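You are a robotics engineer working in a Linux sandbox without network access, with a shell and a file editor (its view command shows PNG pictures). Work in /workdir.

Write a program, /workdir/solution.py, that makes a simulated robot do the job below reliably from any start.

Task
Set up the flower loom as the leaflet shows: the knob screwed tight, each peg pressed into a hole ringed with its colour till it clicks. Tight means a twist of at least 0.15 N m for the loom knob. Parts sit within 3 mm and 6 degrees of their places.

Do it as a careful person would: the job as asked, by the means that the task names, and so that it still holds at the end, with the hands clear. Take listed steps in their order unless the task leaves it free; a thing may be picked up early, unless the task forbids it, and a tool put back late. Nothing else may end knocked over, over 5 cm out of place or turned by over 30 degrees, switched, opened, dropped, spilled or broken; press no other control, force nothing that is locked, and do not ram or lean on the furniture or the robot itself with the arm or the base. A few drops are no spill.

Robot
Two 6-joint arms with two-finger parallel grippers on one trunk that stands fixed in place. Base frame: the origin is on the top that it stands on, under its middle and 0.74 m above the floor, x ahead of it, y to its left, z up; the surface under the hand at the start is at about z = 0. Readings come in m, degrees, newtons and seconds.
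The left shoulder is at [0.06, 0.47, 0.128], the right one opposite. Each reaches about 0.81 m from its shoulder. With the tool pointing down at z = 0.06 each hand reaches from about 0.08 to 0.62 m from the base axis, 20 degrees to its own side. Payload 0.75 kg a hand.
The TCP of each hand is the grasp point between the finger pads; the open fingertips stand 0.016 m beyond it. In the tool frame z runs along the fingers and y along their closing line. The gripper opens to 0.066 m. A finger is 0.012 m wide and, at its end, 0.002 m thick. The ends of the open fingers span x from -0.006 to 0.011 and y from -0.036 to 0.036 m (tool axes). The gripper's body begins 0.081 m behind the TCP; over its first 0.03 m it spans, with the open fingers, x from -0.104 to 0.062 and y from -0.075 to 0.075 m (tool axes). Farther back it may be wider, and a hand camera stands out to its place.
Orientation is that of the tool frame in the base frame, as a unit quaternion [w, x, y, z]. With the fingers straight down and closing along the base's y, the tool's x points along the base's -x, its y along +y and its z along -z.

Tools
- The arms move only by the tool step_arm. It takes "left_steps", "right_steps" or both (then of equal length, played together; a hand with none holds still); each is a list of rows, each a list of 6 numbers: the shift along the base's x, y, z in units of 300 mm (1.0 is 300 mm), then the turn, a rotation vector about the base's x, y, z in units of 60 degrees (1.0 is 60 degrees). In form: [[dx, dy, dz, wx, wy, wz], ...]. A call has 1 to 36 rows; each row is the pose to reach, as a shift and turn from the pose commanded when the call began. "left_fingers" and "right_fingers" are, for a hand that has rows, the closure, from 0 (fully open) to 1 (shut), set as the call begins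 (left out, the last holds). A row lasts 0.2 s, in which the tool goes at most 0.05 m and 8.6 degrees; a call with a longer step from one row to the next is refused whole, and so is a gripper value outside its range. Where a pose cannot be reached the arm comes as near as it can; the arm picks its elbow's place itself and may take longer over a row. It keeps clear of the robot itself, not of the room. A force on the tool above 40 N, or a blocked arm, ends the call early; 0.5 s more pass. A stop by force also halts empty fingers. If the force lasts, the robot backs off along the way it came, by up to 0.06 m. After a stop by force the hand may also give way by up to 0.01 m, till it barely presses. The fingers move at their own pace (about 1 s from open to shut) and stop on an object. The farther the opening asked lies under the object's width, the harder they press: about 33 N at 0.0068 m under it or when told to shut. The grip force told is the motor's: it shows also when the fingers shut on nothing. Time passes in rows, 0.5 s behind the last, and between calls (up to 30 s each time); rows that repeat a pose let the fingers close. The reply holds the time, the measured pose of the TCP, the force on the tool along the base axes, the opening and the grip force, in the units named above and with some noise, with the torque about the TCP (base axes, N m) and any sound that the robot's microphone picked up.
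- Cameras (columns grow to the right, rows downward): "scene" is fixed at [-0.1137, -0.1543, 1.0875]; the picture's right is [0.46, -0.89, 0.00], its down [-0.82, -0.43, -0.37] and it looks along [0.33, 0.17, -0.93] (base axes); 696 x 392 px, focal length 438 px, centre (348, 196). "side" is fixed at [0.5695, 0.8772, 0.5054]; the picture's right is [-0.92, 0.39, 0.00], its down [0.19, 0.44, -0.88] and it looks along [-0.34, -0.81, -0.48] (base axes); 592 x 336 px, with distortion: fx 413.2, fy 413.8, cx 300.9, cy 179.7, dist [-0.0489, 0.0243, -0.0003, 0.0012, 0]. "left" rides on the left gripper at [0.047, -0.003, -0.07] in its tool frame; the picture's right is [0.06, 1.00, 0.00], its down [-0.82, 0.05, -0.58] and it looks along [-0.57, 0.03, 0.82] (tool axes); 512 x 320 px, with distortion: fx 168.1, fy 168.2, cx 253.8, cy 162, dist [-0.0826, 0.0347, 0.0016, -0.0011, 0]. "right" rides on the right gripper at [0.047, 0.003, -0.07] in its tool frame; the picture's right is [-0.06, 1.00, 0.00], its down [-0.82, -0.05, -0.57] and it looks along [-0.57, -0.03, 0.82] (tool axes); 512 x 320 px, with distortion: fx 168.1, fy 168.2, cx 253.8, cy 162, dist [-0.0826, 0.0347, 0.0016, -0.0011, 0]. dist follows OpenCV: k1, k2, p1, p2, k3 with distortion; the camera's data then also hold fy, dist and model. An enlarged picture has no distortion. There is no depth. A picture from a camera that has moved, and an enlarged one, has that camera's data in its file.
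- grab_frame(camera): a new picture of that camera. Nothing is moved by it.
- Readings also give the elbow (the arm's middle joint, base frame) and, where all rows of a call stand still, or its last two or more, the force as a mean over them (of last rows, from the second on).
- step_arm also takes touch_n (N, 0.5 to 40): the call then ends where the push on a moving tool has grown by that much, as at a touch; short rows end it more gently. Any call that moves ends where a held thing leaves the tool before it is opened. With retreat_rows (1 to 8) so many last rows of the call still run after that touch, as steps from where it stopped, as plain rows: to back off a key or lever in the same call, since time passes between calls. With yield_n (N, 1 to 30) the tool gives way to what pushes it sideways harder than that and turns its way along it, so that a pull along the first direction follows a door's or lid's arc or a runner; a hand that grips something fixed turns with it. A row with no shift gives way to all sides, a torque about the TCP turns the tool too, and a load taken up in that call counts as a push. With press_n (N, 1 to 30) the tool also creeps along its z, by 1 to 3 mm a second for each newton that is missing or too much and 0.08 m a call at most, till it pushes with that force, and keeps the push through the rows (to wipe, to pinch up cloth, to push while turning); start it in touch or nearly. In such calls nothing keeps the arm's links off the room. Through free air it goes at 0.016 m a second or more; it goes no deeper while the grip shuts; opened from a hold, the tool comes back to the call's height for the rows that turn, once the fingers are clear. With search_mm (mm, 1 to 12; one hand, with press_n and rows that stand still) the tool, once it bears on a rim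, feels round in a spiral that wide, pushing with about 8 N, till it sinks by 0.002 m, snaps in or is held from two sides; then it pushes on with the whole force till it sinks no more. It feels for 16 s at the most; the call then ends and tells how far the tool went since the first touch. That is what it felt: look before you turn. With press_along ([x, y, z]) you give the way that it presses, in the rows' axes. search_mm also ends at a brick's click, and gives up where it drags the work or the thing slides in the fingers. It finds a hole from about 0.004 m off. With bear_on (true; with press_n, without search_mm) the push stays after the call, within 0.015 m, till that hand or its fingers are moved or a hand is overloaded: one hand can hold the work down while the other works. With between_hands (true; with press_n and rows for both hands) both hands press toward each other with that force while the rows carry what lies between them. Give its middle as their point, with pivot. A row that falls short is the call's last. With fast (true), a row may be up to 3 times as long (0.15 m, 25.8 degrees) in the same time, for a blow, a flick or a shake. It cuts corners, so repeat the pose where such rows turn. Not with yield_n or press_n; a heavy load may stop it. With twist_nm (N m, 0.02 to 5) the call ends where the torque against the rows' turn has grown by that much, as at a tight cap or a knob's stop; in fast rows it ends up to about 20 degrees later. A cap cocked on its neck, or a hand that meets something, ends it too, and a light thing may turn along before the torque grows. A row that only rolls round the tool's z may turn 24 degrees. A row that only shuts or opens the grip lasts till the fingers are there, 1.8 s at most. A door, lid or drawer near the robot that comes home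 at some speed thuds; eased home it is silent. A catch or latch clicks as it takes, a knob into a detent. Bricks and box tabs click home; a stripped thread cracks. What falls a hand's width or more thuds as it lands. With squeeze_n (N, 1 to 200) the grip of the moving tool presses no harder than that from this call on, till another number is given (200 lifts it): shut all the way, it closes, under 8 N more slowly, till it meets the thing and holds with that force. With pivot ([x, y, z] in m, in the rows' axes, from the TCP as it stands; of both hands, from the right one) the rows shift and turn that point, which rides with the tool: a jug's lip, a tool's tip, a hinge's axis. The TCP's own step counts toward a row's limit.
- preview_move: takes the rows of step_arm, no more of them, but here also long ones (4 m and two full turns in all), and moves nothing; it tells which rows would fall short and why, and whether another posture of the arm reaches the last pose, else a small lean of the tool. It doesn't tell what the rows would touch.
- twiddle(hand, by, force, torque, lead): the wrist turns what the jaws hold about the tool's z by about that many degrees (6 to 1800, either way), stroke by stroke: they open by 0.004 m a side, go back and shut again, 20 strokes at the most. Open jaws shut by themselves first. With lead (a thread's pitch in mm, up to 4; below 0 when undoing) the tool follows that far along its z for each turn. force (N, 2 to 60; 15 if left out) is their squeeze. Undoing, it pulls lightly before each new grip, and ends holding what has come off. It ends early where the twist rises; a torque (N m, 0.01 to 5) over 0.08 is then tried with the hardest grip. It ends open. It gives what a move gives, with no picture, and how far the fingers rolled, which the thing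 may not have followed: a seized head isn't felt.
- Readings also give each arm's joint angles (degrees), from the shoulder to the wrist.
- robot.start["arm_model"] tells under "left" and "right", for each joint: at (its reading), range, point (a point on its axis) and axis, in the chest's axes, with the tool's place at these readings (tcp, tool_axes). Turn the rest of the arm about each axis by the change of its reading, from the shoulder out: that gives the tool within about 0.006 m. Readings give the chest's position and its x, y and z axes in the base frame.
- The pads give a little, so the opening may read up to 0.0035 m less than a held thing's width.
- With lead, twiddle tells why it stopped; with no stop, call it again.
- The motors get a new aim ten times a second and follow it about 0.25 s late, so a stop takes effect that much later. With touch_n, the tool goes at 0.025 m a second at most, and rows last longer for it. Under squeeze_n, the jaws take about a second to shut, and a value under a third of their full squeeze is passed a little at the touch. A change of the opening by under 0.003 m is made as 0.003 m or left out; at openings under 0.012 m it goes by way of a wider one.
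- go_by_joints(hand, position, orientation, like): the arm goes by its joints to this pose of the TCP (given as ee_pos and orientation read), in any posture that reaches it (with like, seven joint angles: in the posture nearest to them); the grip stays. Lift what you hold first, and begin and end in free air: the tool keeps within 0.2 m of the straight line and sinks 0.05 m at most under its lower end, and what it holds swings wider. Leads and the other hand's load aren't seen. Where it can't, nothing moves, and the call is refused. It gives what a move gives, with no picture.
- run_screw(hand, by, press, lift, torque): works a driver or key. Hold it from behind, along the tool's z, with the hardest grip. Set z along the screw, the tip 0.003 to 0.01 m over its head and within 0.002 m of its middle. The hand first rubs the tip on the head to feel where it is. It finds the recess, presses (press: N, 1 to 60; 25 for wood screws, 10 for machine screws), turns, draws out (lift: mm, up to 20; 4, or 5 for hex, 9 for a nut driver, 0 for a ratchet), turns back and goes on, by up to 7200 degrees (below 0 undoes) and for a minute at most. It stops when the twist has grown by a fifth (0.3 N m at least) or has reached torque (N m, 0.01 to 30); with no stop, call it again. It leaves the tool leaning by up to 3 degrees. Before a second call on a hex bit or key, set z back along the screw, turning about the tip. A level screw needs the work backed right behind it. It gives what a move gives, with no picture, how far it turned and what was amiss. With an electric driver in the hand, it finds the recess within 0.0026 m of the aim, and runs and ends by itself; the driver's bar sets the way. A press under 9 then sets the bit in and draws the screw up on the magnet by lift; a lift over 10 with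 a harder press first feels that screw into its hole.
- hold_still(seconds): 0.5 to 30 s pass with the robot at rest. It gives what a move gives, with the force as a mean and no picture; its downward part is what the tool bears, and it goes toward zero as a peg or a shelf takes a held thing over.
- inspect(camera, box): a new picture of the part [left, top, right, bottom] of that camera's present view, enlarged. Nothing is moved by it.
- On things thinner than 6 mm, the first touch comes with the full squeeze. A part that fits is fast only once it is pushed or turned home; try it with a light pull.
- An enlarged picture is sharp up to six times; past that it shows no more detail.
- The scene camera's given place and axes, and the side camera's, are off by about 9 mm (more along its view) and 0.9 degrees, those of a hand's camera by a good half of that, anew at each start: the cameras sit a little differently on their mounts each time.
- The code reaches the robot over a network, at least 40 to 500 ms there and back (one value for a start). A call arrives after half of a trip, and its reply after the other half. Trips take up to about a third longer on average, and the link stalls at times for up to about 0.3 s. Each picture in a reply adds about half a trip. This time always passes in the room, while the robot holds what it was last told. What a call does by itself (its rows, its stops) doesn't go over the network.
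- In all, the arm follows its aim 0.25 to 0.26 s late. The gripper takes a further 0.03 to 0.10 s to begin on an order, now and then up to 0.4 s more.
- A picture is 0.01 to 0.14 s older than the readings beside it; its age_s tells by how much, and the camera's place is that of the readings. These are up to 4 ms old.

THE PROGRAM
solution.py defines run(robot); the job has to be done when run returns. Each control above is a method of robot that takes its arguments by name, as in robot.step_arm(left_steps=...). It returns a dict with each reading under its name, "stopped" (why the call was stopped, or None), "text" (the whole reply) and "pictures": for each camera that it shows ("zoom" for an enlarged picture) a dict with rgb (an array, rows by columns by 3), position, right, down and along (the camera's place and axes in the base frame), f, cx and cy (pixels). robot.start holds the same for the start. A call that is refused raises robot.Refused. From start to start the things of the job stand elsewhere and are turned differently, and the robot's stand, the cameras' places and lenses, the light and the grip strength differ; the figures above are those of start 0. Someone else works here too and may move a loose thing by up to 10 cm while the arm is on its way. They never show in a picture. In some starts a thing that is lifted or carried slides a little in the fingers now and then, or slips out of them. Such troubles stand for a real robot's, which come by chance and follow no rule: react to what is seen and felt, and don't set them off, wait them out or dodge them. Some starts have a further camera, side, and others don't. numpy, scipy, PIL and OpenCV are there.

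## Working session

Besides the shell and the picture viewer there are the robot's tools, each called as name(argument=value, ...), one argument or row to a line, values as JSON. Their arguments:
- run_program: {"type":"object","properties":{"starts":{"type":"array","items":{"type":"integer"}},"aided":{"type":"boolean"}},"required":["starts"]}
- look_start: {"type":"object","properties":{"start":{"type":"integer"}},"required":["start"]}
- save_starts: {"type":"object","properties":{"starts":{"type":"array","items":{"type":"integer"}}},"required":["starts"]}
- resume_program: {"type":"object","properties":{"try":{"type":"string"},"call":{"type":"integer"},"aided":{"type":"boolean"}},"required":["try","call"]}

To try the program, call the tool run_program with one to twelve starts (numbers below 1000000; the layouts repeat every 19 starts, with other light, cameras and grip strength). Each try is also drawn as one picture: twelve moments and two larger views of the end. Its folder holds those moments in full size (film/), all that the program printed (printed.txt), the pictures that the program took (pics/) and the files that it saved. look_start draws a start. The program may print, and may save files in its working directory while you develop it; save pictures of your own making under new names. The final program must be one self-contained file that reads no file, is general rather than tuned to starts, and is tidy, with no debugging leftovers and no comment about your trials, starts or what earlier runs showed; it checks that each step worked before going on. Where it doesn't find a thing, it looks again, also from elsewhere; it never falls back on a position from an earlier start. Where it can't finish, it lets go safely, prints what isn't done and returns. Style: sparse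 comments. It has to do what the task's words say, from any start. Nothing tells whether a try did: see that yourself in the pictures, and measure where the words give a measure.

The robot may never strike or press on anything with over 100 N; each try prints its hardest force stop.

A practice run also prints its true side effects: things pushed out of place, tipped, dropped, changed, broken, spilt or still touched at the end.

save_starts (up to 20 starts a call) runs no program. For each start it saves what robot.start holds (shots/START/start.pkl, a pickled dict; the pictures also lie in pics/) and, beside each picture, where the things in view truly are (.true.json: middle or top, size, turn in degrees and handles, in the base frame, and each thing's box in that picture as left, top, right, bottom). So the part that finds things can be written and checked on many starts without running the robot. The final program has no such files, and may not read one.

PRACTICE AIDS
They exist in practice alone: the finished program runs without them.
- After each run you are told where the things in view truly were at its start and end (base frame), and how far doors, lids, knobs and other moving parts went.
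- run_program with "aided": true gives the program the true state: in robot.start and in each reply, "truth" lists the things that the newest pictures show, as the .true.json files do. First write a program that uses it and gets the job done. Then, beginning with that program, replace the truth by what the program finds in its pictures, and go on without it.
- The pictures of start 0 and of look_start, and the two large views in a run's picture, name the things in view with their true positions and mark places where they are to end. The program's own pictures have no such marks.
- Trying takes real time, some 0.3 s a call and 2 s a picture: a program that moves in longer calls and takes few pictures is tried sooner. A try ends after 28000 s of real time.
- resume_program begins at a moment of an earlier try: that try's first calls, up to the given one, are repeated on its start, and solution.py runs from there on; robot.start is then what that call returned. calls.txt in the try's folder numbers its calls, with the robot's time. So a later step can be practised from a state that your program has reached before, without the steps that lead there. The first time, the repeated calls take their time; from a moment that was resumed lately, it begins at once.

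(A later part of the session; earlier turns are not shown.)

```bash
cd /workdir && cat src/c_parts.py src/d_arm.py
```

```text
# ---------------------------------------------------------------- the parts

RIM = 8.5 * MM
PLATE, PLATE_TOP, WHEEL_TOP, STUD_TOP = 98 * MM, 28 * MM, 42 * MM, 70 * MM


class Rims:
    """Holes with coloured rims, in the plane z = 0."""

    def __init__(self, holes, tints):
        self.holes, self.tints = np.array(holes), np.array(tints)

    def spot(self, view, T, reach):
        """The whole rims that show near where this pose puts them, as (hole numbers, pixels)."""
        holes, index, px = apply(T, self.holes), [], []
        for colour in sorted(set(self.tints)):
            for *middle, size in view.rims(colour):
                away = np.where(self.tints == colour, dist(view.project(holes), middle), np.inf)
                scale = view.scale(holes[away.argmin()])
                if away.min() < reach * scale and .7 < size / scale / (2 * RIM) < 1.8:
                    index.append(away.argmin())
                    px.append(middle)
        return np.array(index, int), np.array(px)

    def misses(self, T, view, index, px):
        """How far, in mm, the rims were seen from where this pose puts them."""
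        holes = apply(T, self.holes[index])
        return ((view.project(holes) - px) / view.scale(holes.mean(0)) / MM).ravel()

    def landings(self, T, eye, rays, colour):
        """For rays at rims of one colour: where each lands, from the nearest hole, and that hole's number."""
        eye, rays = apply(inv(T), eye), rays @ T[:3, :3]
        points, own = eye - rays * eye[2] / rays[:, 2:], np.flatnonzero(self.tints == colour)
        index = own[cdist(points, self.holes[own]).argmin(1)]
        return (points - self.holes[index])[:, :2], index

    def gaps(self, T, outlines):
        return np.concatenate([dist(self.landings(T, *outline)[0], 0) - RIM for outline in outlines])

    def trace(self, T, views, give, reach):
        """Fits the pose to all that shows of the rims' edges; returns it and the share seen of each rim."""
        start, give, scales = T, np.array(give), np.repeat([MM, .01], 3)
        edges = [(*view.outline(view.mask(colour), 1 - view.hidden, 3000), colour) for view in views for colour in sorted(set(self.tints))]
        whole = [(view, *found) for view in views for found in [self.spot(view, T, reach)] if len(found[0])]
        if sum(len(index) for _, index, _ in whole) > 2:
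            misses = lambda x: np.concatenate([self.misses(nudged(start, x), *sighting) for sighting in whole] + [.15 * x / give])
            x = least_squares(misses, np.zeros(6), x_scale=give, loss='soft_l1', f_scale=.3).x
        else:
            steps = np.linspace(-reach, reach, 2 * int(reach / (1.5 * MM)) + 1)
            sparse = [(eye, rays[::len(rays) // 250 + 1], colour) for eye, rays, colour in edges]
            x = max((np.array([a, b, 0, 0, 0, 0]) for a in steps for b in steps),
                    key=lambda x: np.exp(-(self.gaps(nudged(start, x), sparse) / MM) ** 2).sum())
        for band in (2.2 * MM, MM):
            outlines = []
            for eye, rays, colour in edges:
                rays = rays[np.abs(self.gaps(nudged(start, x), [(eye, rays, colour)])) < band]
                outlines.append((eye, rays[::len(rays) // 200 + 1], colour))

            def misses(x):
                gaps = self.gaps(nudged(start, x), outlines) / (band / 3)
                return np.r_[.3 * gaps / np.hypot(1, gaps), x / give]

            x, _ = solve(misses, x, scales, 12)
        seen = np.zeros((len(self.holes), 12), bool)
        for outline in outlines:
            points, index = self.landings(nudged(start, x), *outline)
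            on = np.abs(dist(points, 0) - RIM) < .5 * MM
            seen[index[on], (np.arctan2(*points[on].T) // (np.pi / 6)).astype(int) % 12] = True
        note('   trace', sum(len(w[1]) for w in whole), seen.sum(1))
        return nudged(start, x), seen.mean(1)


class Wheel(Rims):
    """The ring or the disc. Its frame lies in its top face, with x through a hole of the first colour."""

    def __init__(self, name, colours, circle, turn, tubes):
        super().__init__(polar(circle, np.arange(8) * np.pi / 4), colours * 4)
        self.name, self.colours, self.circle, self.turn = name, colours, circle, turn
        self.tubes = np.array(tubes) * MM
        self.radius = self.tubes[0, 0]
        self.balls = np.c_[polar(circle, np.arange(24) * np.pi / 12, -7 * MM), [13 * MM] * 24]

    def middle(self, T):
        return T[:3, 3]

    def cover(self, view, T):
        return view.hull(apply(T, np.vstack([polar(r, np.arange(24) * np.pi / 12, z) for r, *ends, _ in self.tubes for z in ends])))

    def match(self, view, z, yaw=0.):
        """The wheel's pose, taken as level at height z, and its rims as (hole numbers, pixels)."""
        rims = np.array([(k, *r) for k, colour in enumerate(self.colours) for r in view.rims(colour)]).reshape(-1, 4)
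        places = view.on_plane(rims[:, 1:3], z)
        sizes = np.array([r[3] / view.scale(p) / (2 * RIM) for r, p in zip(rims, places)])
        keep = (sizes > .7) & (sizes < 1.8)
        kind, px, xy = rims[keep, 0].astype(int), rims[keep, 1:3], places[keep] @ [1, 1j, 0]
        model = self.holes @ [1, 1j, 0]
        best = (2, None, None)
        for i, j in itertools.combinations(range(len(xy)), 2):
            for k in range(kind[j], 8, 2):
                if k == kind[i]:
                    continue
                turn = (xy[j] - xy[i]) / (model[k] - model[kind[i]])
                if abs(abs(turn) - 1) > .15:
                    continue
                gaps = np.abs(xy[:, None] - xy[i] - turn * (model - model[kind[i]]))
                gaps[kind[:, None] != np.arange(8) % 2] = 1
                misses = gaps.min(1) / (.15 * self.circle)
                quality = np.clip(1 - misses ** 2, 0, 1).sum()
                if quality > best[0] + 1e-6:
                    best = (quality, misses < 1, gaps.argmin(1))
        if best[0] < 2.5:
            return None
        xy, px, index = xy[best[1]], px[best[1]], best[2][best[1]]
        turn = np.angle(np.vdot(model[index] - model[index].mean(), xy - xy.mean()))
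        middle = xy.mean() - np.exp(1j * turn) * model[index].mean()
        quarters = int(np.round(wrap(turn - yaw) / (np.pi / 2)))
        return flat(middle.real, middle.imag, z, turn - quarters * np.pi / 2), (index + 2 * quarters) % 8, px


RING = Wheel('ring', ('teal', 'yellow'), 75 * MM, 0, [(88, -14, 0, 62)])
DISC = Wheel('disc', ('purple', 'red'), 43 * MM, 22.5 * DEG, [(56, -14, 0, 0), (15, 0, 16, 0)])


class Solid:
    """A turned part, given by its outline (mm along z from the top, mm of radius)."""

    CELL, PAD = .2 * MM, 30 * MM

    def __init__(self, name, outline, tubes):
        self.name, self.outline, self.tubes = name, np.array(outline) * MM, np.array(tubes) * MM
        self.length, self.radius = self.outline.max(0)
        shape = np.round((self.outline.max(0) + [2 * self.PAD, self.PAD]) / self.CELL).astype(int)
        cells = np.moveaxis(np.indices(shape), 0, -1) * self.CELL - [self.PAD, 0]
        corners = np.vstack([[0, 0], self.outline, [self.length, 0]])
        self.depth = np.min([dist(cells, a + np.clip((cells - a) @ (b - a) / ((b - a) @ (b - a)), 0, 1)[..., None] * (b - a))
                             for a, b in zip(corners, corners[1:])], 0)
        self.depth[cells[..., 1] < np.interp(cells[..., 0], *self.outline.T, left=-1, right=-1)] *= -1
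        self.balls = np.array([(0, 0, s, self.radius) for s in np.linspace(self.radius, self.length - self.radius, 7)])

    def middle(self, T):
        return T[:3, 3] + T[:3, 2] * self.length / 2

    def at(self, middle, axis):
        axis = unit(axis)
        return pose(axes(UP if abs(axis[2]) < .9 else [1, 0, 0], axis), middle - axis * self.length / 2)

    def gaps(self, T, eye, rays):
        """How far each ray passes from the surface; below 0 where it cuts the part."""
        eye, rays = apply(inv(T), eye), rays @ T[:3, :3]
        reach = np.hypot(self.length / 2, self.radius)
        t = rays @ (UP * self.length / 2 - eye)
        for span in (np.linspace(-reach, reach, 31), np.linspace(-reach, reach, 13) / 18):
            x, y, z = (eye[k] + (t[:, None] + span) * rays[:, k:k + 1] for k in range(3))
            depth = ndimage.map_coordinates(self.depth, [(z + self.PAD) / self.CELL, np.hypot(x, y) / self.CELL], order=1, mode='nearest')
            t = t + span[depth.argmin(1)]
        return depth.min(1)

    def cover(self, view, T):
        """The pixels that the part takes up."""
        rings = [apply(T, polar(r, np.arange(16) * np.pi / 8, s)) for s, r in self.outline]
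        return np.bitwise_or.reduce([view.hull(np.vstack(pair)) for pair in zip(rings, rings[1:])])

    def fit(self, T, outlines, give, coarse=True):
        """Moves the part till it touches the rays of the outlines, given as (eye, rays)."""
        middle = self.middle(T)

        def posed(x):
            R = T[:3, :3] @ rot([x[3], x[4], 0])
            return pose(R, middle + x[:3] - R[:, 2] * self.length / 2)

        def misses(x, scale):
            gaps = np.concatenate([self.gaps(posed(x), eye, rays) for eye, rays in outlines]) / scale
            return np.r_[np.sign(gaps) * np.sqrt(np.log1p(gaps ** 2)) if scale > MM else gaps / np.hypot(1, gaps), x / give]

        x = np.zeros(5)
        for scale in [2 * MM] * coarse + [.6 * MM]:
            x, _ = solve(lambda x: misses(x, scale), x, np.repeat([MM, .04], [3, 2]), 12)
        return posed(x)

    def overlap(self, T, shots):
        """The share of the part that lies on the masks of the shots, given as (view, mask)."""
        both = seen = 0
        for view, mask in shots:
            cover, area = self.cover(view, T) & ~view.hidden, view.scale(self.middle(T)) ** 2
            both, seen = both + (cover & mask).sum() / area, seen + cover.sum() / area
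        return both / (seen + (5 * MM) ** 2)

    def trace(self, T, shots, give, reaches=(7 * MM, 2.5 * MM)):
        """Fits the part to the edges of the masks near it; returns its pose and overlap."""
        count = 40 + 120 // max(1, len(shots))
        for reach in reaches:
            outlines = [view.outline(mask, grown(self.cover(view, T), reach * view.scale(self.middle(T))), count) for view, mask in shots]
            outlines = [(eye, rays) for eye, rays in outlines if len(rays) > 8]
            if not outlines:
                return T, 0.
            T = self.fit(T, outlines, np.array(give), reach > 3 * MM)
        return T, self.overlap(T, shots)


PEG = Solid('peg', [(0, 3.9), (2.6, 5.9), (6.5, 5.9), (8.7, 4.4), (32.7, 4.4), (35.2, 6), (36.9, 6), (37, 2.9), (47, 2.9), (48, 1.8)],
            [(6, 0, 8, 0), (4.4, 0, 48, 0), (6, 34, 37, 0)])
KNOB = Solid('knob', [(0, 12.5), (4, 13.7), (16, 13.7), (20, 12.5)], [(14, 0, 20, 0)])
COLOURS = ('purple', 'red', 'teal', 'yellow')


class Thing:
    """A part on the table, on the loom or in a hand."""

    def __init__(self, part, T, colour=None):
        self.part, self.T, self.colour = part, T, colour
        self.visits, self.tried, self.presses, self.clicked = 0, [], 0, False

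    def inherit(self, things):
        """Takes over the attempts made at a thing that was seen in the same place before."""
        for other in things:
            if other.colour == self.colour and dist(other.middle, self.middle) < .015:
                self.visits, self.tried = other.visits, other.tried

    @property
    def middle(self):
        return self.part.middle(self.T)

    def balls(self, T=None):
        return np.c_[apply(self.T if T is None else T, self.part.balls[:, :3]), self.part.balls[:, 3]]

    def blocks(self):
        return [tube(self.T, *size) for size in self.part.tubes]


# ---------------------------------------------------------------- arms

JOINTS = [0, 1, 3, 4, 5, 6]
OPEN = 66 * MM
TIP = np.array([3, 0, 15]) * MM
AHEAD = 10 * DEG


def hand_balls():
    """The shut hand as balls in the tool frame: place, radius and the side of the finger that each rides on."""
    balls = []
    for side, z in itertools.product((1, -1), np.r_[15:-9:-2, -13:-62:-7]):
        r = 0 if z > -10 else 5
        low, high = np.interp(-z, [-15, 0, 20, 60], [-2.5, -7.5, -15, -28]), np.interp(-z, [-15, 0, 20, 60], [8.5, 11.5, 16.5, 28])
        inner, outer = .14 * (15 - z), 1.7 + .47 * (15 - z)
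        for x in np.linspace(low + r, high - r, int((high - low) / (3 + r)) + 1):
            balls += [(x, side * y, z, r, side) for y in (inner + r, outer - r)]
    balls += [(x, y, -88, 20, 0) for x in (-12, 12) for y in range(-60, 61, 20)]
    balls += [(x, 0, z, 20, 0) for x in (28, 44) for z in (-88, -100)]
    balls += [(x, y, z, 20, 0) for x in (-40, -60, -80, -100) for y in (-6, 6) for z in (-106, -128)]
    balls += [(0, 0, z, 35, 0) for z in range(-125, -230, -25)]
    return np.array(balls) * [MM, MM, MM, MM, 1]


HAND = hand_balls()
HAND_BODY = np.r_[np.flatnonzero(HAND[:, 2] < -20 * MM), len(HAND) + np.arange(11)]


def hand_at(T, opening):
    places = HAND[:, :3] + np.outer(HAND[:, 4], [0, opening / 2, 0])
    return np.c_[apply(T, places), HAND[:, 3]]


class Arm:
    """Poses and `q` are calibrated ones; `aim` is the command, in the motors' own angles."""

    STIFFNESS = np.array([43, 265, 227, 10.4, 37, 10.4])

    def __init__(self, robot, name):
        self.robot, self.name = robot, name
        start, model = robot.start, robot.start['arm_model'][name]
        chest = np.array(start['chest position'])
        self.zero = np.radians(model['at'])[JOINTS]
        self.limits = np.radians(model['range'])[JOINTS]
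        self.points = np.array(model['point'])[JOINTS] + chest
        self.axes = np.array([unit(model['axis'][j]) for j in JOINTS])
        x, _, z = model['tool_axes']
        self.home = pose(axes(x, z), model['tcp'] + chest)
        self.shoulder = self.points[1]
        self.side = np.sign(self.shoulder[1])
        self.lens = start['pictures'][name]
        self.given_mount = inv(self.home) @ camera_pose(self.lens)
        self.mount = self.given_mount.copy()
        self.offset = np.zeros(6)
        self.aim = self.zero.copy()
        self.slack = np.zeros(6)
        self.bias = np.zeros(6)
        self.held, self.grip = None, np.eye(4)
        self.tint = (0, 0)
        self.heard, self.gripping = '', False
        self.adrift, self.parked = True, False
        self.read(start)

    def chain(self, q):
        T, points, spin = np.eye(4), [], []
        for p, a, angle in zip(self.points, self.axes, q - self.zero):
            points.append(T[:3, :3] @ p + T[:3, 3])
            spin.append(T[:3, :3] @ a)
            R = rot(a * angle)
            T = T @ pose(R, p - R @ p)
        return T @ self.home, np.array(points), np.array(spin)

    def fk(self, q):
        return self.chain(q)[0]

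    def jacobian(self, q):
        T, points, spin = self.chain(q)
        return T, np.vstack([np.cross(spin, T[:3, 3] - points).T, spin.T])

    def ik(self, T, margin=6 * DEG):
        """The posture with the elbow up and the wrist bent down, or None."""
        upper, fore = self.points[2] - self.shoulder, self.points[4] - self.points[2]
        a, b = dist(upper, 0), dist(fore, 0)
        wrist = T[:3, 3] - dist(self.home[:3, 3], self.points[4]) * T[:3, 2] - self.shoulder
        span = dist(wrist, 0)
        if not .1 < span < (a + b) * (1 - margin / 15):
            return None
        rise = np.arcsin(wrist[2] / span)
        high = rise + np.arccos((a * a + span * span - b * b) / (2 * a * span))
        low = rise - np.arccos((b * b + span * span - a * a) / (2 * b * span))
        bearing = np.arctan2(wrist[1], wrist[0])
        lift = np.arctan2(upper[2], upper[:2] @ unit(fore[:2])) - high
        forearm = rot(UP * bearing) @ rot([0, -low, 0])
        z, x = T[:3, 2] @ forearm, T[:3, 0] @ forearm
        roll, bend = np.arctan2(-z[1], -z[2]), np.arccos(np.clip(z[0], -1, 1))
        x = x @ rot([-roll, 0, 0]) @ rot([0, bend, 0])
        q = np.array([bearing * self.axes[0, 2], self.zero[1] + lift, self.zero[2] + np.arcsin(fore[2] / b) - low - lift,
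                      roll * self.axes[3] @ -unit(fore), bend, np.arctan2(x[1], -x[2]) * self.axes[5] @ self.home[:3, 2]])
        inside = (q > self.limits[:, 0] + margin) & (q < self.limits[:, 1] - margin)
        return q if inside.all() and bend > 3 * margin and abs(roll) < 130 * DEG else None

    def polished(self, q, T):
        F, J = self.jacobian(q)
        return q + np.linalg.solve(J, difference(T, F))

    def balls(self, q, opening=None):
        T, joints, _ = self.chain(q)
        links = np.vstack([np.linspace(joints[1], joints[2], 7), np.linspace(joints[2], joints[4], 7)])[3:]
        load = self.held.balls(T @ self.grip) if self.held else np.zeros((0, 4))
        return np.vstack([hand_at(T, self.width if opening is None else opening), np.c_[links, np.where(dist(links, joints[2]) < .02, 55, 35) * MM], load])

    def refined(self, q, T):
        """Joint readings sharpened by a pose reading."""
        F, J = self.jacobian(q)
        weight = 1 / np.r_[[.12 * MM] * 3, [.06 * DEG] * 3]
        A = np.vstack([J * weight[:, None], np.eye(6) / (.06 * DEG)])
        return q + np.linalg.lstsq(A, np.r_[difference(T, F) * weight, np.zeros(6)], rcond=None)[0]

    def read(self, reply):
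        get = lambda key: reply[f'{self.name}_{key}']
        T = pose(quaternion_matrix(get('orientation')), get('ee_pos'))
        self.motors = self.refined(np.radians(get('joint angles'))[JOINTS], T)
        self.width, self.force = get('gripper_width'), np.array(get('ft_force'))
        self.twist = -T[:3, 2] @ get('ft_torque')
        self.reply = reply
        self.heard += ' '.join(line for line in reply.get('text', '').splitlines() if line.startswith('heard'))

    @property
    def q(self):
        return self.motors + self.offset

    @property
    def T(self):
        return self.fk(self.q)

    def stretch(self, q):
        return dist(self.chain(q)[1][4, :2], self.shoulder[:2])

    def sag(self, q):
        """Where the joints rest, beside their command, but for friction."""
        return np.array([0, 2.2 * self.stretch(q), .5, 0, 0, 0]) * DEG + self.bias

    def friction(self, q):
        return np.array([.11, .25 + self.stretch(q), .35, .15, .15, .15]) * DEG

    @property
    def goal(self):
        """The posture in which the present command should leave a free arm."""
        return self.aim + self.sag(self.aim) - self.slack + self.offset

    def anchor(self):
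        """Rows are relative to the last command; this makes that command a known one."""
        self.bias = np.zeros(6)
        self.aim = self.motors - self.sag(self.motors)
        T = self.fk(self.aim)
        self.read(self.robot.go_by_joints(hand=self.name, position=T[:3, 3].tolist(), orientation=quaternion(T).tolist()))
        self.slack = np.clip(self.aim + self.sag(self.aim) - self.motors, -self.friction(self.aim), self.friction(self.aim))
        self.adrift = False

    def lose_track(self):
        """After a stop the command is the pose at which the arm was then."""
        self.bias, self.slack, self.adrift = np.zeros(6), np.zeros(6), True
        self.aim = self.motors - self.sag(self.motors) * (.5 if self.reply['stopped'] else 1)

    def play(self, aims, opening=None, **options):
        if opening is not None:
            options[f'{self.name}_fingers'], self.gripping = float(np.clip(1 - opening / OPEN, 0, 1)), opening == 0
        for k in range(0, len(aims), 36):
            part, before = aims[k:k + 36], self.fk(self.aim)
            rows = [(difference(self.fk(q), before) / np.repeat([.3, 60 * DEG], 3)).tolist() for q in part]
            self.read(self.robot.step_arm(**{f'{self.name}_steps': rows}, **options))
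            if self.reply['stopped'] or 'out of reach' in self.reply['text']:
                self.lose_track()
                raise Stopped(f'the {self.name} arm was stopped: {self.reply["stopped"] or "out of reach"}')
            band = self.friction(part[-1])
            for aim in part:
                self.aim, self.slack = aim, np.clip(self.slack + aim - self.aim, -band, band)
        return self.reply

    def follow(self, postures, speed=.2, rest=2, **options):
        """Runs through postures with a soft start and end, leading each joint by its friction."""
        path = np.array([self.goal, *postures])
        fine = np.concatenate([np.linspace(a, b, 6, endpoint=False) for a, b in zip(path, path[1:])] + [path[-1:]])
        poses = [self.fk(q) for q in fine]
        steps = np.array([difference(b, a) for a, b in zip(poses, poses[1:])])
        turn_rate = min(34, 10 + 150 * speed) * DEG
        seconds = np.maximum(dist(steps[:, :3], 0) / min(speed, .17), dist(steps[:, 3:], 0) / turn_rate)
        clock = np.r_[0, np.cumsum(np.maximum(seconds, np.abs(np.diff(fine, axis=0)).max(1) / (50 * DEG)) + 1e-9)]
        n = int(np.ceil(clock[-1] / .2))
        pace = np.ones(1) if n < 2 else np.r_[.5, np.ones(n - 1), .5]
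        ticks = np.r_[0, np.cumsum(pace)] / pace.sum() * clock[-1]
        marks = np.array([np.interp(ticks, clock, column) for column in fine.T]).T - self.offset
        aims, slack = [], self.slack
        for before, q in zip(marks, marks[1:]):
            band = self.friction(q)
            slack = np.clip(slack + (q - before) * band / (.12 * DEG), -band, band)
            aims.append(q - self.sag(q) + slack)
        return self.play(aims + aims[-1:] * rest, **options)

    def straight(self, T, q=None):
        start = self.fk(self.goal if q is None else q)
        d = difference(T, start)
        n = int(max(dist(d[:3], 0) / .012, dist(d[3:], 0) / (8 * DEG))) + 1
        poses = [nudged(start, d * k / n) for k in range(1, n + 1)]
        postures = [self.ik(P, margin=DEG) for P in poses]
        if any(q is None for q in postures):
            return None
        return [self.polished(q, P) for q, P in zip(postures, poses)]

    def line(self, T, speed=.1, **options):
        postures = self.straight(T)
        if postures is None:
            raise Failed(f'the {self.name} hand cannot reach {np.round(T[:3, 3], 3)}')
        return self.follow(postures, speed, **options)

    def creep(self, T):
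        """A line along the tool's z that may meet something: the stiffer the arm is here, the slower."""
        J = self.jacobian(self.q)[1][:3]
        stiffness = T[:3, 2] @ np.linalg.solve(J / self.STIFFNESS @ J.T, T[:3, 2])
        self.line(T, np.clip(50 / stiffness, .005, .025), touch_n=22)

    def miss(self, T, point=TIP):
        return apply(inv(T) @ self.T, point) - point

    def glide(self, T, speed=.04, **options):
        """A slow line through free air; what the joints fall short by is made up for in the next moves."""
        self.line(T, speed, **options)
        self.bias = self.bias + .6 * (self.q - self.goal)

    def line_up(self, T, way, across, point=TIP):
        """Comes along `way` to T, and comes again while a point of the tool ends out of line."""
        for attempt in range(4):
            if attempt:
                self.line(shifted(T, -way * 10 * MM), .06, rest=1)
            self.glide(T)
            if dist(np.cross(apply(self.T, point) - apply(T, point), way), 0) < across * (1 + attempt / 5):
                return

    def lean(self, q, force, rest=2, rocking=0.):
        """Commands the posture q with so much more as makes the soft joints push with that force."""
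        F, J = self.jacobian(q)
        q = q + J.T @ np.r_[force, np.cross(F[:3, :3] @ TIP, force)] / self.STIFFNESS
        sways = [q + np.eye(6)[4] * rocking * way for way in (1, -1) if rocking]
        return self.follow(sways + [q], .015 if rocking else .03, rest)

    def roll(self, angle, step=15 * DEG, rest=2):
        """Turns the tool about its own z, by the last joint alone."""
        n, turn = int(abs(angle) / step) + 1, np.eye(6)[5] * angle * np.sign(self.axes[5] @ self.home[:3, 2])
        self.play([self.aim + turn * k / n for k in [*range(1, n + 1)] + [n] * rest])

    def fingers(self, opening, **options):
        rows = 2 + int(5 * abs(opening - self.width) / OPEN)
        return self.play([self.aim] * rows, opening, **options)

    def viewpoint(self, target, R, distance):
        """The pose with orientation R from which the target shows clear of the fingers."""
        return pose(R, target - R @ (np.array([-np.sin(AHEAD), 0, np.cos(AHEAD)]) * distance + self.mount[:3, 3]))

    def look(self, point=None, radius=None, box=None):
        """An enlarged picture of a ball of that radius, of a box, or the whole view."""
        size = np.array(self.lens['rgb'].shape[1::-1], float)
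        middle, half = size / 2, size / 2
        if point is not None:
            c = apply(inv(self.T @ self.mount), point)
            depth = max(c[2], .02)
            n = c[:2] / depth
            k1, k2 = self.lens.get('dist', [0, 0])[:2]
            middle = n * (1 + k1 * (n @ n) + k2 * (n @ n) ** 2) * self.lens['f'] + [self.lens['cx'], self.lens['cy']]
            half = size / size[1] * np.clip(radius / depth * self.lens['f'] * (1 + n @ n / 2), size[1] / 12, size[1] / 2)
            middle = np.clip(middle, half, size - half)
        box = np.r_[middle - half, middle + half] if box is None else np.tile(size, 2) * box
        picture = self.robot.inspect(camera=self.name, box=np.round(box).astype(int).tolist())['pictures']['zoom']
        self.motors = self.refined(self.motors, camera_pose(picture) @ inv(self.given_mount))
        view = View(picture, self.T @ self.mount, self, self.motors.copy())
        view.balance(self.tint)
        fingers = hand_at(self.T, self.width)[:, :3]
        for side in (1, -1):
            view.hidden |= view.hull(fingers[(HAND[:, 4] == side) & (HAND[:, 2] > -45 * MM)])
        grow = int(1.6 * MM * view.scale(self.T[:3, 3])) | 1
        view.hidden = cv2.dilate(view.hidden, np.ones((grow, grow)))
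        return view

    def placed(self, view):
        view.T = self.fk(view.q + self.offset) @ self.mount
        return view
```

```bash
cd /workdir && cat src/e_room.py src/f_calib.py src/g_find.py
```

```text
# ---------------------------------------------------------------- obstacles and paths

class Block:
    """A box, or with `bore` a tube along z, given by its middle and half sizes."""

    def __init__(self, T, half, bore=None):
        self.back, self.half, self.bore = inv(T), np.array(half), bore
        self.middle, self.size = T[:3, 3], dist(half, 0)

    def gaps(self, points):
        d = np.abs(apply(self.back, points))
        if self.bore is None:
            d -= self.half
        else:
            out = np.hypot(d[:, 0], d[:, 1])
            d = np.c_[np.maximum(out - self.half[0], self.bore - out if self.bore else -1), d[:, 2] - self.half[1]]
        return dist(np.maximum(d, 0), 0) + np.minimum(d.max(1), 0)


def tube(T, radius, low, high, bore=0.):
    return Block(T @ flat(0, 0, (low + high) / 2, 0), (radius, (high - low) / 2), bore)


def box(T, low, high):
    return Block(T @ pose(p=np.add(low, high) / 2), np.subtract(high, low) / 2)


def base_blocks(T):
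    dowels = [tube(T @ pose(p=p), 3 * MM, 0, 38 * MM) for p in polar(75 * MM, np.radians([22.5, 112.5, 202.5, 292.5]))]
    return [box(T, (-PLATE, -PLATE, 0), (PLATE, PLATE, PLATE_TOP)), tube(T, 11 * MM, 0, 40 * MM), tube(T, 4 * MM, 0, STUD_TOP)] + dowels


def tray_blocks(T):
    bars = [box(T, np.array([x - 11, -83, 0]) * MM, np.array([x + 11, 83, 18]) * MM) for x in (-22, 22)]
    return [box(T, np.array([-41, -105, -10]) * MM, np.array([249, 105, 6]) * MM)] + bars


def clearances(balls, blocks):
    middle = balls[:, :3].mean(0)
    reach = (dist(balls[:, :3], middle) + balls[:, 3]).max() + .04
    return np.array([(b.gaps(balls[:, :3]) - balls[:, 3]).min() if dist(b.middle, middle) < reach + b.size else .04 for b in blocks])


def clearance(balls, blocks):
    return clearances(balls, blocks).min(initial=.04)


def thinned(balls):
    return balls[(balls[:, 3] > 5 * MM) | (np.arange(len(balls)) % 7 == 0)]


def between(a, b):
    return (cdist(a[:, :3], b[:, :3]) - a[:, 3:] - b[:, 3]).min()


def route(arm, q, blocks, other):
    """Postures that lead clear of everything from where the arm is to q, or None."""
    start, other = arm.goal, thinned(other.balls(other.q))

    def room(postures):
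        balls = np.vstack([thinned(arm.balls(p)) for p in postures])
        return np.r_[clearances(balls, blocks), between(balls, other) - 5 * MM]

    ends = room([start, q])
    margins = np.minimum(.02, np.minimum(.8 * ends, ends) - MM)

    def free(a, b):
        n = int(np.abs(b - a)[:5].sum() / (3 * DEG) + abs(b - a)[5] / (8 * DEG)) + 2
        return all((room(part) >= margins).all() for part in np.array_split(np.linspace(a, b, n + 1)[1:], max(1, n // 6)))

    def raised(p, height):
        T = arm.fk(p)
        out = T[:3, 3] - arm.shoulder
        inward = -unit(out * [1, 1, 0]) * np.clip(dist(out[:2], 0) - .42, 0, .1) * height / .1
        return arm.ik(shifted(T, UP * height + inward), margin=2 * DEG)

    def detours():
        for a, b in ((0, 0), (.05, 0), (0, .05), (.05, .05), (.11, .11)):
            yield [raised(start, a)] * (a > 0) + [raised(q, b)] * (b > 0)
        rng = np.random.default_rng(0)
        for k in range(250):
            middle = start + (q - start) * rng.uniform(.2, .8) + rng.normal(size=6) * [12, 12, 12, 10, 10, 25] * DEG * (1 + k / 100)
            middle = arm.ik(shifted(arm.fk(middle), UP * .05))
            yield [raised(start, .04)] * (k % 2) + [middle] + [raised(q, .04)] * (k // 2 % 2)

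    for vias in detours():
        path = [start, *vias, q]
        if all(p is not None for p in vias) and all(map(free, path, path[1:])):
            return path[1:]
    return None


# ---------------------------------------------------------------- calibration

CORNER = np.array([8.5, 0, 15.5]) * MM


def fingertips(views):
    """The pixels of the two open fingers' inner tip corners, from pictures of one box with changing background."""
    lightest = np.max([v.score('light') / np.percentile(v.score('light'), 75) for v in views], 0)
    mask = cv2.morphologyEx((lightest < .56).astype(np.uint8), cv2.MORPH_OPEN, np.ones((3, 3)))
    count, labels, stats, middles = cv2.connectedComponentsWithStats(mask)
    if count < 3:
        return None
    corners = []
    for side, label in zip((-1, 1), sorted(1 + np.argsort(stats[1:, 4])[-2:], key=lambda k: middles[k, 0])):
        rows, columns = np.nonzero(labels == label)
        k = (rows + side * columns * .8).argmin()
        corners.append((columns[k], rows[k]))
    return np.array(corners, float)


def calibrate(arms, wheels, sightings, tips):
    """Fits joint offsets, camera mounts and the wheels' poses to the rims and fingertips seen; returns the misses."""
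    start = dict(wheels)
    give = np.r_[np.tile([.05] * 6 + [5 * MM] * 3 + [.008] * 3, len(arms)), np.tile([.03, .03, .03, .03, .1], len(wheels))]

    def misses(x):
        parts = iter(np.split(x, np.cumsum([6, 6] * len(arms) + [5] * len(wheels))))
        for arm in arms:
            arm.offset, mount = next(parts), next(parts)
            arm.mount = nudged(arm.given_mount, mount)
        for wheel in wheels:
            wheels[wheel] = nudged(start[wheel], np.insert(next(parts), 2, 0))
        out = [wheel.misses(wheels[wheel], view.arm.placed(view), index, px) for wheel, view, index, px in sightings]
        for view, width, px in tips:
            view.T = view.arm.mount
            out.append(((view.project(CORNER + np.outer([-.5, .5], [0, width, 0])) - px) / view.scale(CORNER) / MM).ravel())
        return out

    x = np.zeros(len(give))
    for loss, scale in (('soft_l1', 1), ('cauchy', .5)):
        x = least_squares(lambda x: np.r_[np.concatenate(misses(x)), .2 * x / give], x, x_scale=give, loss=loss,
                          f_scale=scale, max_nfev=40).x
    return np.array([np.median(np.abs(m)) for m in misses(x)[:len(sightings)]])


# ---------------------------------------------------------------- finding things

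CELL = 2 * MM
CHART = np.stack(np.meshgrid(np.arange(-.1, .7, CELL), np.arange(-.62, .62, CELL), [0.], indexing='ij'), -1)[:, :, 0]
RACK = np.array([(x, y, 18) for x in (-22, 22) for y in (-72, -24, 24, 72)]) * MM


def table_tint(views):
    """How the table's colour in these pictures differs from a grey green."""
    u, v = (np.concatenate([view.score(k)[view.hidden == 0][::17] for view in views]) for k in 'uv')
    table = u < np.percentile(u, 60)
    return np.median(u[table]) + .06, np.median(v[table]) + .19


def charted(views, images, z):
    """The images laid on the level z, one layer for each; masked where unseen."""
    layers = []
    for view, image in zip(views, images):
        px = view.project(CHART + UP * z).astype(np.float32)
        layers.append(cv2.remap(np.where(view.hidden, np.nan, image).astype(np.float32), px, None, cv2.INTER_LINEAR, borderValue=np.nan))
    return np.ma.masked_invalid(layers)


def rack_spots(view):
    """Pixels of the dark holes in wood."""
    light, size = view.score('light'), view.scale(view.on_plane(view.size / 2, 0)) * MM
    around = cv2.morphologyEx(light, cv2.MORPH_CLOSE, np.ones((int(11 * size) | 1,) * 2))
    spots = []
    for px in blobs((light < .6 * around) & (view.hidden == 0), 6):
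        middle = px.mean(0)
        place = view.on_plane(middle, RACK[0, 2])
        spread = np.sqrt(np.linalg.eigvalsh(np.cov(view.on_plane(px, RACK[0, 2])[:, :2].T)).clip(0)) * 2 / MM
        rim = view.project(place + polar(6.5 * MM, np.arange(8) * np.pi / 4))
        if 1.6 < spread[0] and spread[1] < min(4.8, 1.6 * spread[0]) and np.median(view.sample(view.score('wood'), rim)) > 1:
            spots.append(middle)
    return np.array(spots).reshape(-1, 2)


def find_tray(views, side):
    """A tray's pose by the holes of its rack; the origin lies under their middle."""
    spots = np.vstack([view.on_plane(rack_spots(view), RACK[0, 2]) for view in views]) @ [1, 1j, 0]
    spots, model = spots[spots.imag * side > .05], RACK @ [1, 1j, 0]
    best = (4.2, None)
    for spot, hole, yaw in itertools.product(spots, model, np.arange(-30, 31, 2) * DEG):
        gaps = np.abs(spots[:, None] - spot - (model - hole) * np.exp(1j * yaw))
        quality = np.clip(1 - (gaps.min(0) / (7 * MM)) ** 2, 0, 1).sum()
        if quality > best[0]:
            best = (quality, gaps)
    if best[1] is None:
        return None
    keep = best[1].min(1) < 5 * MM
    spots, model = spots[keep], model[best[1].argmin(1)[keep]]
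    yaw = np.angle(np.vdot(model - model.mean(), spots - spots.mean()))
    middle = spots.mean() - np.exp(1j * yaw) * model.mean()
    return flat(middle.real, middle.imag, 0, yaw)


def fit_tray(T, views):
    """Corrects a tray's pose by those of its rack's holes that show."""
    sightings = []
    for view in views:
        for px in rack_spots(view):
            away = dist(view.project(apply(T, RACK)), px) / view.scale(T[:3, 3])
            sightings += [(view, RACK[away.argmin()], px)] * int(away.min() < 7 * MM)
    posed = lambda x: nudged(T, np.r_[x[:3], 0, 0, x[3]])
    misses = lambda x: np.concatenate([(view.project(apply(posed(x), hole)) - px) / view.scale(T[:3, 3]) / (.4 * MM)
                                       for view, hole, px in sightings] + [x / [3 * MM, 3 * MM, 2 * MM, .02]])
    return posed(least_squares(misses, np.zeros(4), x_scale=[MM, MM, MM, .01], loss='soft_l1').x)


def find_leaflet(views):
    """The foot of the leaflet, as its x and its least and greatest y."""
    white = [(view.score('v') > -.16) & (np.abs(view.score('u') - .05) < .12)
             & (view.score('pale') > 1.25 * np.percentile(view.score('pale'), 35)) for view in views]
    chart = (charted(views, white, 0).mean(0).filled(0) > .6) & (CHART[..., 0] > .38) & (np.abs(CHART[..., 1]) < .45)
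    chart = cv2.morphologyEx(chart.astype(np.uint8), cv2.MORPH_CLOSE, np.ones((5, 5)))
    chart = cv2.morphologyEx(chart, cv2.MORPH_OPEN, np.ones((3, 25)))
    rows = np.nonzero(chart.sum(1) * CELL > .12)[0]
    if not len(rows):
        return None
    ys = CHART[0, chart[rows[0]:rows[0] + 8].any(0), 1]
    return CHART[rows[0], 0, 0], ys.min(), ys.max()


def plate_gaps(T, eye, rays):
    eye, rays, corner = apply(inv(T), eye), rays @ T[:3, :3], 6 * MM
    levels = np.linspace(2 * MM, PLATE_TOP, 6)[:, None, None]
    d = np.abs(eye[:2] + rays[:, :2] * (levels - eye[2]) / rays[:, 2:]) - PLATE + corner
    return (dist(np.maximum(d, 0), 0) + np.minimum(d.max(-1), 0)).min(0) - corner


def fit_base(T, views, rise=.1 * MM):
    """Fits the base's plate to the edges of the wood near it; returns its pose and the share of edge points that agree."""
    corners = np.array(list(itertools.product((-PLATE, PLATE), (-PLATE, PLATE), (0, PLATE_TOP))))
    give = np.array([.03, .03, rise, .3])
    for reach, scale in ((12 * MM, 2 * MM), (4 * MM, .6 * MM)):
        outlines = []
        for view in views:
            hull, band = view.hull(apply(T, corners)), reach * view.scale(T[:3, 3])
            outlines.append(view.outline(view.mask('wood'), grown(hull, band) & grown(1 - hull, band), 200))
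        posed = lambda x: nudged(T, np.r_[x[:3], 0, 0, x[3]])
        gaps = lambda x: np.concatenate([plate_gaps(posed(x), *outline) for outline in outlines]) / scale
        x, _ = solve(lambda x: np.r_[gaps(x) / np.hypot(1, gaps(x)), x / give], np.zeros(4), np.array([MM, MM, MM, .01]))
        agree, T = (np.abs(gaps(x)) < 2.5).sum() / (len(gaps(x)) + 20), posed(x)
    return T, agree


def find_base(views, trays):
    wood = charted(views, [view.mask('wood') for view in views], PLATE_TOP).mean(0).filled(0).astype(np.float32)
    for T in trays:
        wood[tray_blocks(T)[0].gaps(CHART.reshape(-1, 3)).reshape(wood.shape) < 10 * MM] = 0
    cells = np.moveaxis(np.indices((151, 151)), 0, -1) * CELL - .15
    best = (-np.inf, None)
    for yaw in np.arange(-45, 45, 3) * DEG:
        d = np.abs(cells @ rot(UP * yaw)[:2, :2]).max(-1) - PLATE
        fit = cv2.filter2D(wood, -1, ((d < 0) - 1. * ((d > 0) & (d < 15 * MM))).astype(np.float32), borderType=cv2.BORDER_CONSTANT)
        if fit.max() > best[0]:
            best = (fit.max(), flat(*CHART.reshape(-1, 3)[fit.argmax()], yaw))
    T, agree = fit_base(best[1], views)
    return T if best[0] * CELL ** 2 > 2 * PLATE ** 2 and agree > .4 else None


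def leaflet_cover(view, leaflet):
    x, low, high = leaflet
    return view.hull([(x + up * .7, y, up) for up in (0, .15, .3) for y in (low, high)
                      if apply(inv(view.T), (x + up * .7, y, up))[2] > 0] or [(0, 0, -1)])


def peg_guesses(view, px, z):
    """Poses, lying and standing, for a patch that may be one peg or two."""
    guesses = []
    points = view.on_plane(px, z)
    along = np.linalg.eigh(np.cov(points.T))[1][:, 2]
    parts = [points]
    if len(px) / view.scale(points.mean(0)) ** 2 > 520 * MM ** 2:
        for way in (along, np.cross(UP, along)):
            ahead = (points - points.mean(0)) @ way > 0
            parts += [points[ahead], points[~ahead]]
    for part in parts:
        along = np.linalg.eigh(np.cov(part.T))[1][:, 2]
        guesses += [PEG.at(part.mean(0), along * way) for way in (1, -1)]
    return guesses + [PEG.at(view.on_plane(px.mean(0), z + 26 * MM) - UP * 4 * MM, -UP)]


def find_pegs(shots, give, known=(), levels=(10 * MM,), most=6):
    """The poses of the pegs on masks of one colour, given as (view, mask); known poses are tried first."""
    left, found = [(view, mask & ~view.hidden) for view, mask in shots], []

    def explain(guesses, near):
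        T, overlap = max((PEG.trace(T, near, give) for T in guesses), key=lambda fit: fit[1])
        if overlap < .62:
            return False
        found.extend([T] * all(dist(PEG.middle(T), PEG.middle(P)) > 8 * MM for P in found))
        for view, mask in left:
            mask &= ~grown(PEG.cover(view, T), (1.2 if any(view is v for v, _ in near) else 4) * MM * view.scale(PEG.middle(T)))
        return True

    for T in known:
        explain([T, PEG.at(PEG.middle(T), -T[:3, 2])], left)
    for _ in range(3 * most):
        patches = []
        for view, mask in left:
            rough = grown(view.hidden, 3)
            for px in blobs(mask, 25):
                place = view.on_plane(px.mean(0), levels[0])
                area = len(px) / (view.scale(place) * MM) ** 2
                cut = px.min() < 2 or (px > view.size - 3).any() or view.sample(rough, px).any()
                if area > (200 if cut else 90) and view.steepness(place) > .6:
                    patches.append((min(area, 900 - area) - 300 * cut + 300 * view.steepness(place), view, mask, px))
        if not patches or len(found) >= most:
            break
        _, view, mask, px = max(patches, key=lambda patch: patch[0])
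        middle = view.on_plane(px.mean(0), levels[0])
        others = [shot for shot in left if shot[0].arm is view.arm and shot[0].clear(middle)
                  and shot[0].steepness(middle) > .6 and dist(shot[0].T[:3, 3], view.T[:3, 3]) > .02]
        near = [(view, mask)] + sorted(others, key=lambda shot: -shot[0].steepness(middle))[:2]
        if not any(explain(peg_guesses(view, px, z), near) for z in levels):
            mask[px[:, 1], px[:, 0]] = 0
    return found


def knob_mask(view, middle):
    """The pale patch near that place."""
    pale, px, size = view.score('pale'), view.project(middle), view.scale(middle)
    away = dist(np.moveaxis(np.indices(pale.shape)[::-1], 0, -1), px) / size
    top, ground = np.percentile(pale[away < 12 * MM], 80), np.percentile(pale[(away > 20 * MM) & (away < 30 * MM)], 75)
    return ((pale > ground + .3 * (top - ground)) & (view.score('v') > -.35)).astype(np.uint8)


def find_knob(views, skip):
    """The pose of the one pale, round thing; `skip` gives for each view the pixels to leave out."""
    cells = dist(np.moveaxis(np.indices((31, 31)), 0, -1), 15) * CELL
    kernel = lambda mask: (mask / mask.sum()).astype(np.float32)
    layers = charted(views, [np.where(mask, np.nan, np.log(view.score('pale') + 5) - 2 * np.maximum(view.score('u') - .17, 0)) for view, mask in zip(views, skip)], 20 * MM)
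    contrasts = []
    for layer in layers:
        seen = cv2.filter2D(1 - layer.mask.astype(np.float32), -1, kernel(cells < 9 * MM))
        mean = lambda mask: cv2.filter2D(layer.filled(0), -1, kernel(mask)) / (cv2.filter2D(1 - layer.mask.astype(np.float32), -1, kernel(mask)) + 1e-6)
        band = (cells > 22 * MM) & (cells < 30 * MM)
        around = np.max([mean(np.rot90(band & (np.indices(band.shape).min(0) >= 15), k)) for k in range(4)], 0)
        contrasts.append(np.ma.masked_where(seen < .99, mean(cells < 9 * MM) - around))
    contrasts = np.ma.array(contrasts)
    contrast = contrasts.sum(0).filled(0) / (contrasts.count(0) + .7)
    middle = CHART.reshape(-1, 3)[contrast.argmax()] + UP * 15 * MM
    near = sorted((view for view in views if view.clear(middle, 25)), key=lambda view: -view.steepness(middle))[:2]
    if contrast.max() < .25 or not near:
        return None
    return KNOB.trace(KNOB.at(middle, -UP), [(view, knob_mask(view, middle)) for view in near], (.01, .01, MM, .03, .03))[0]
```

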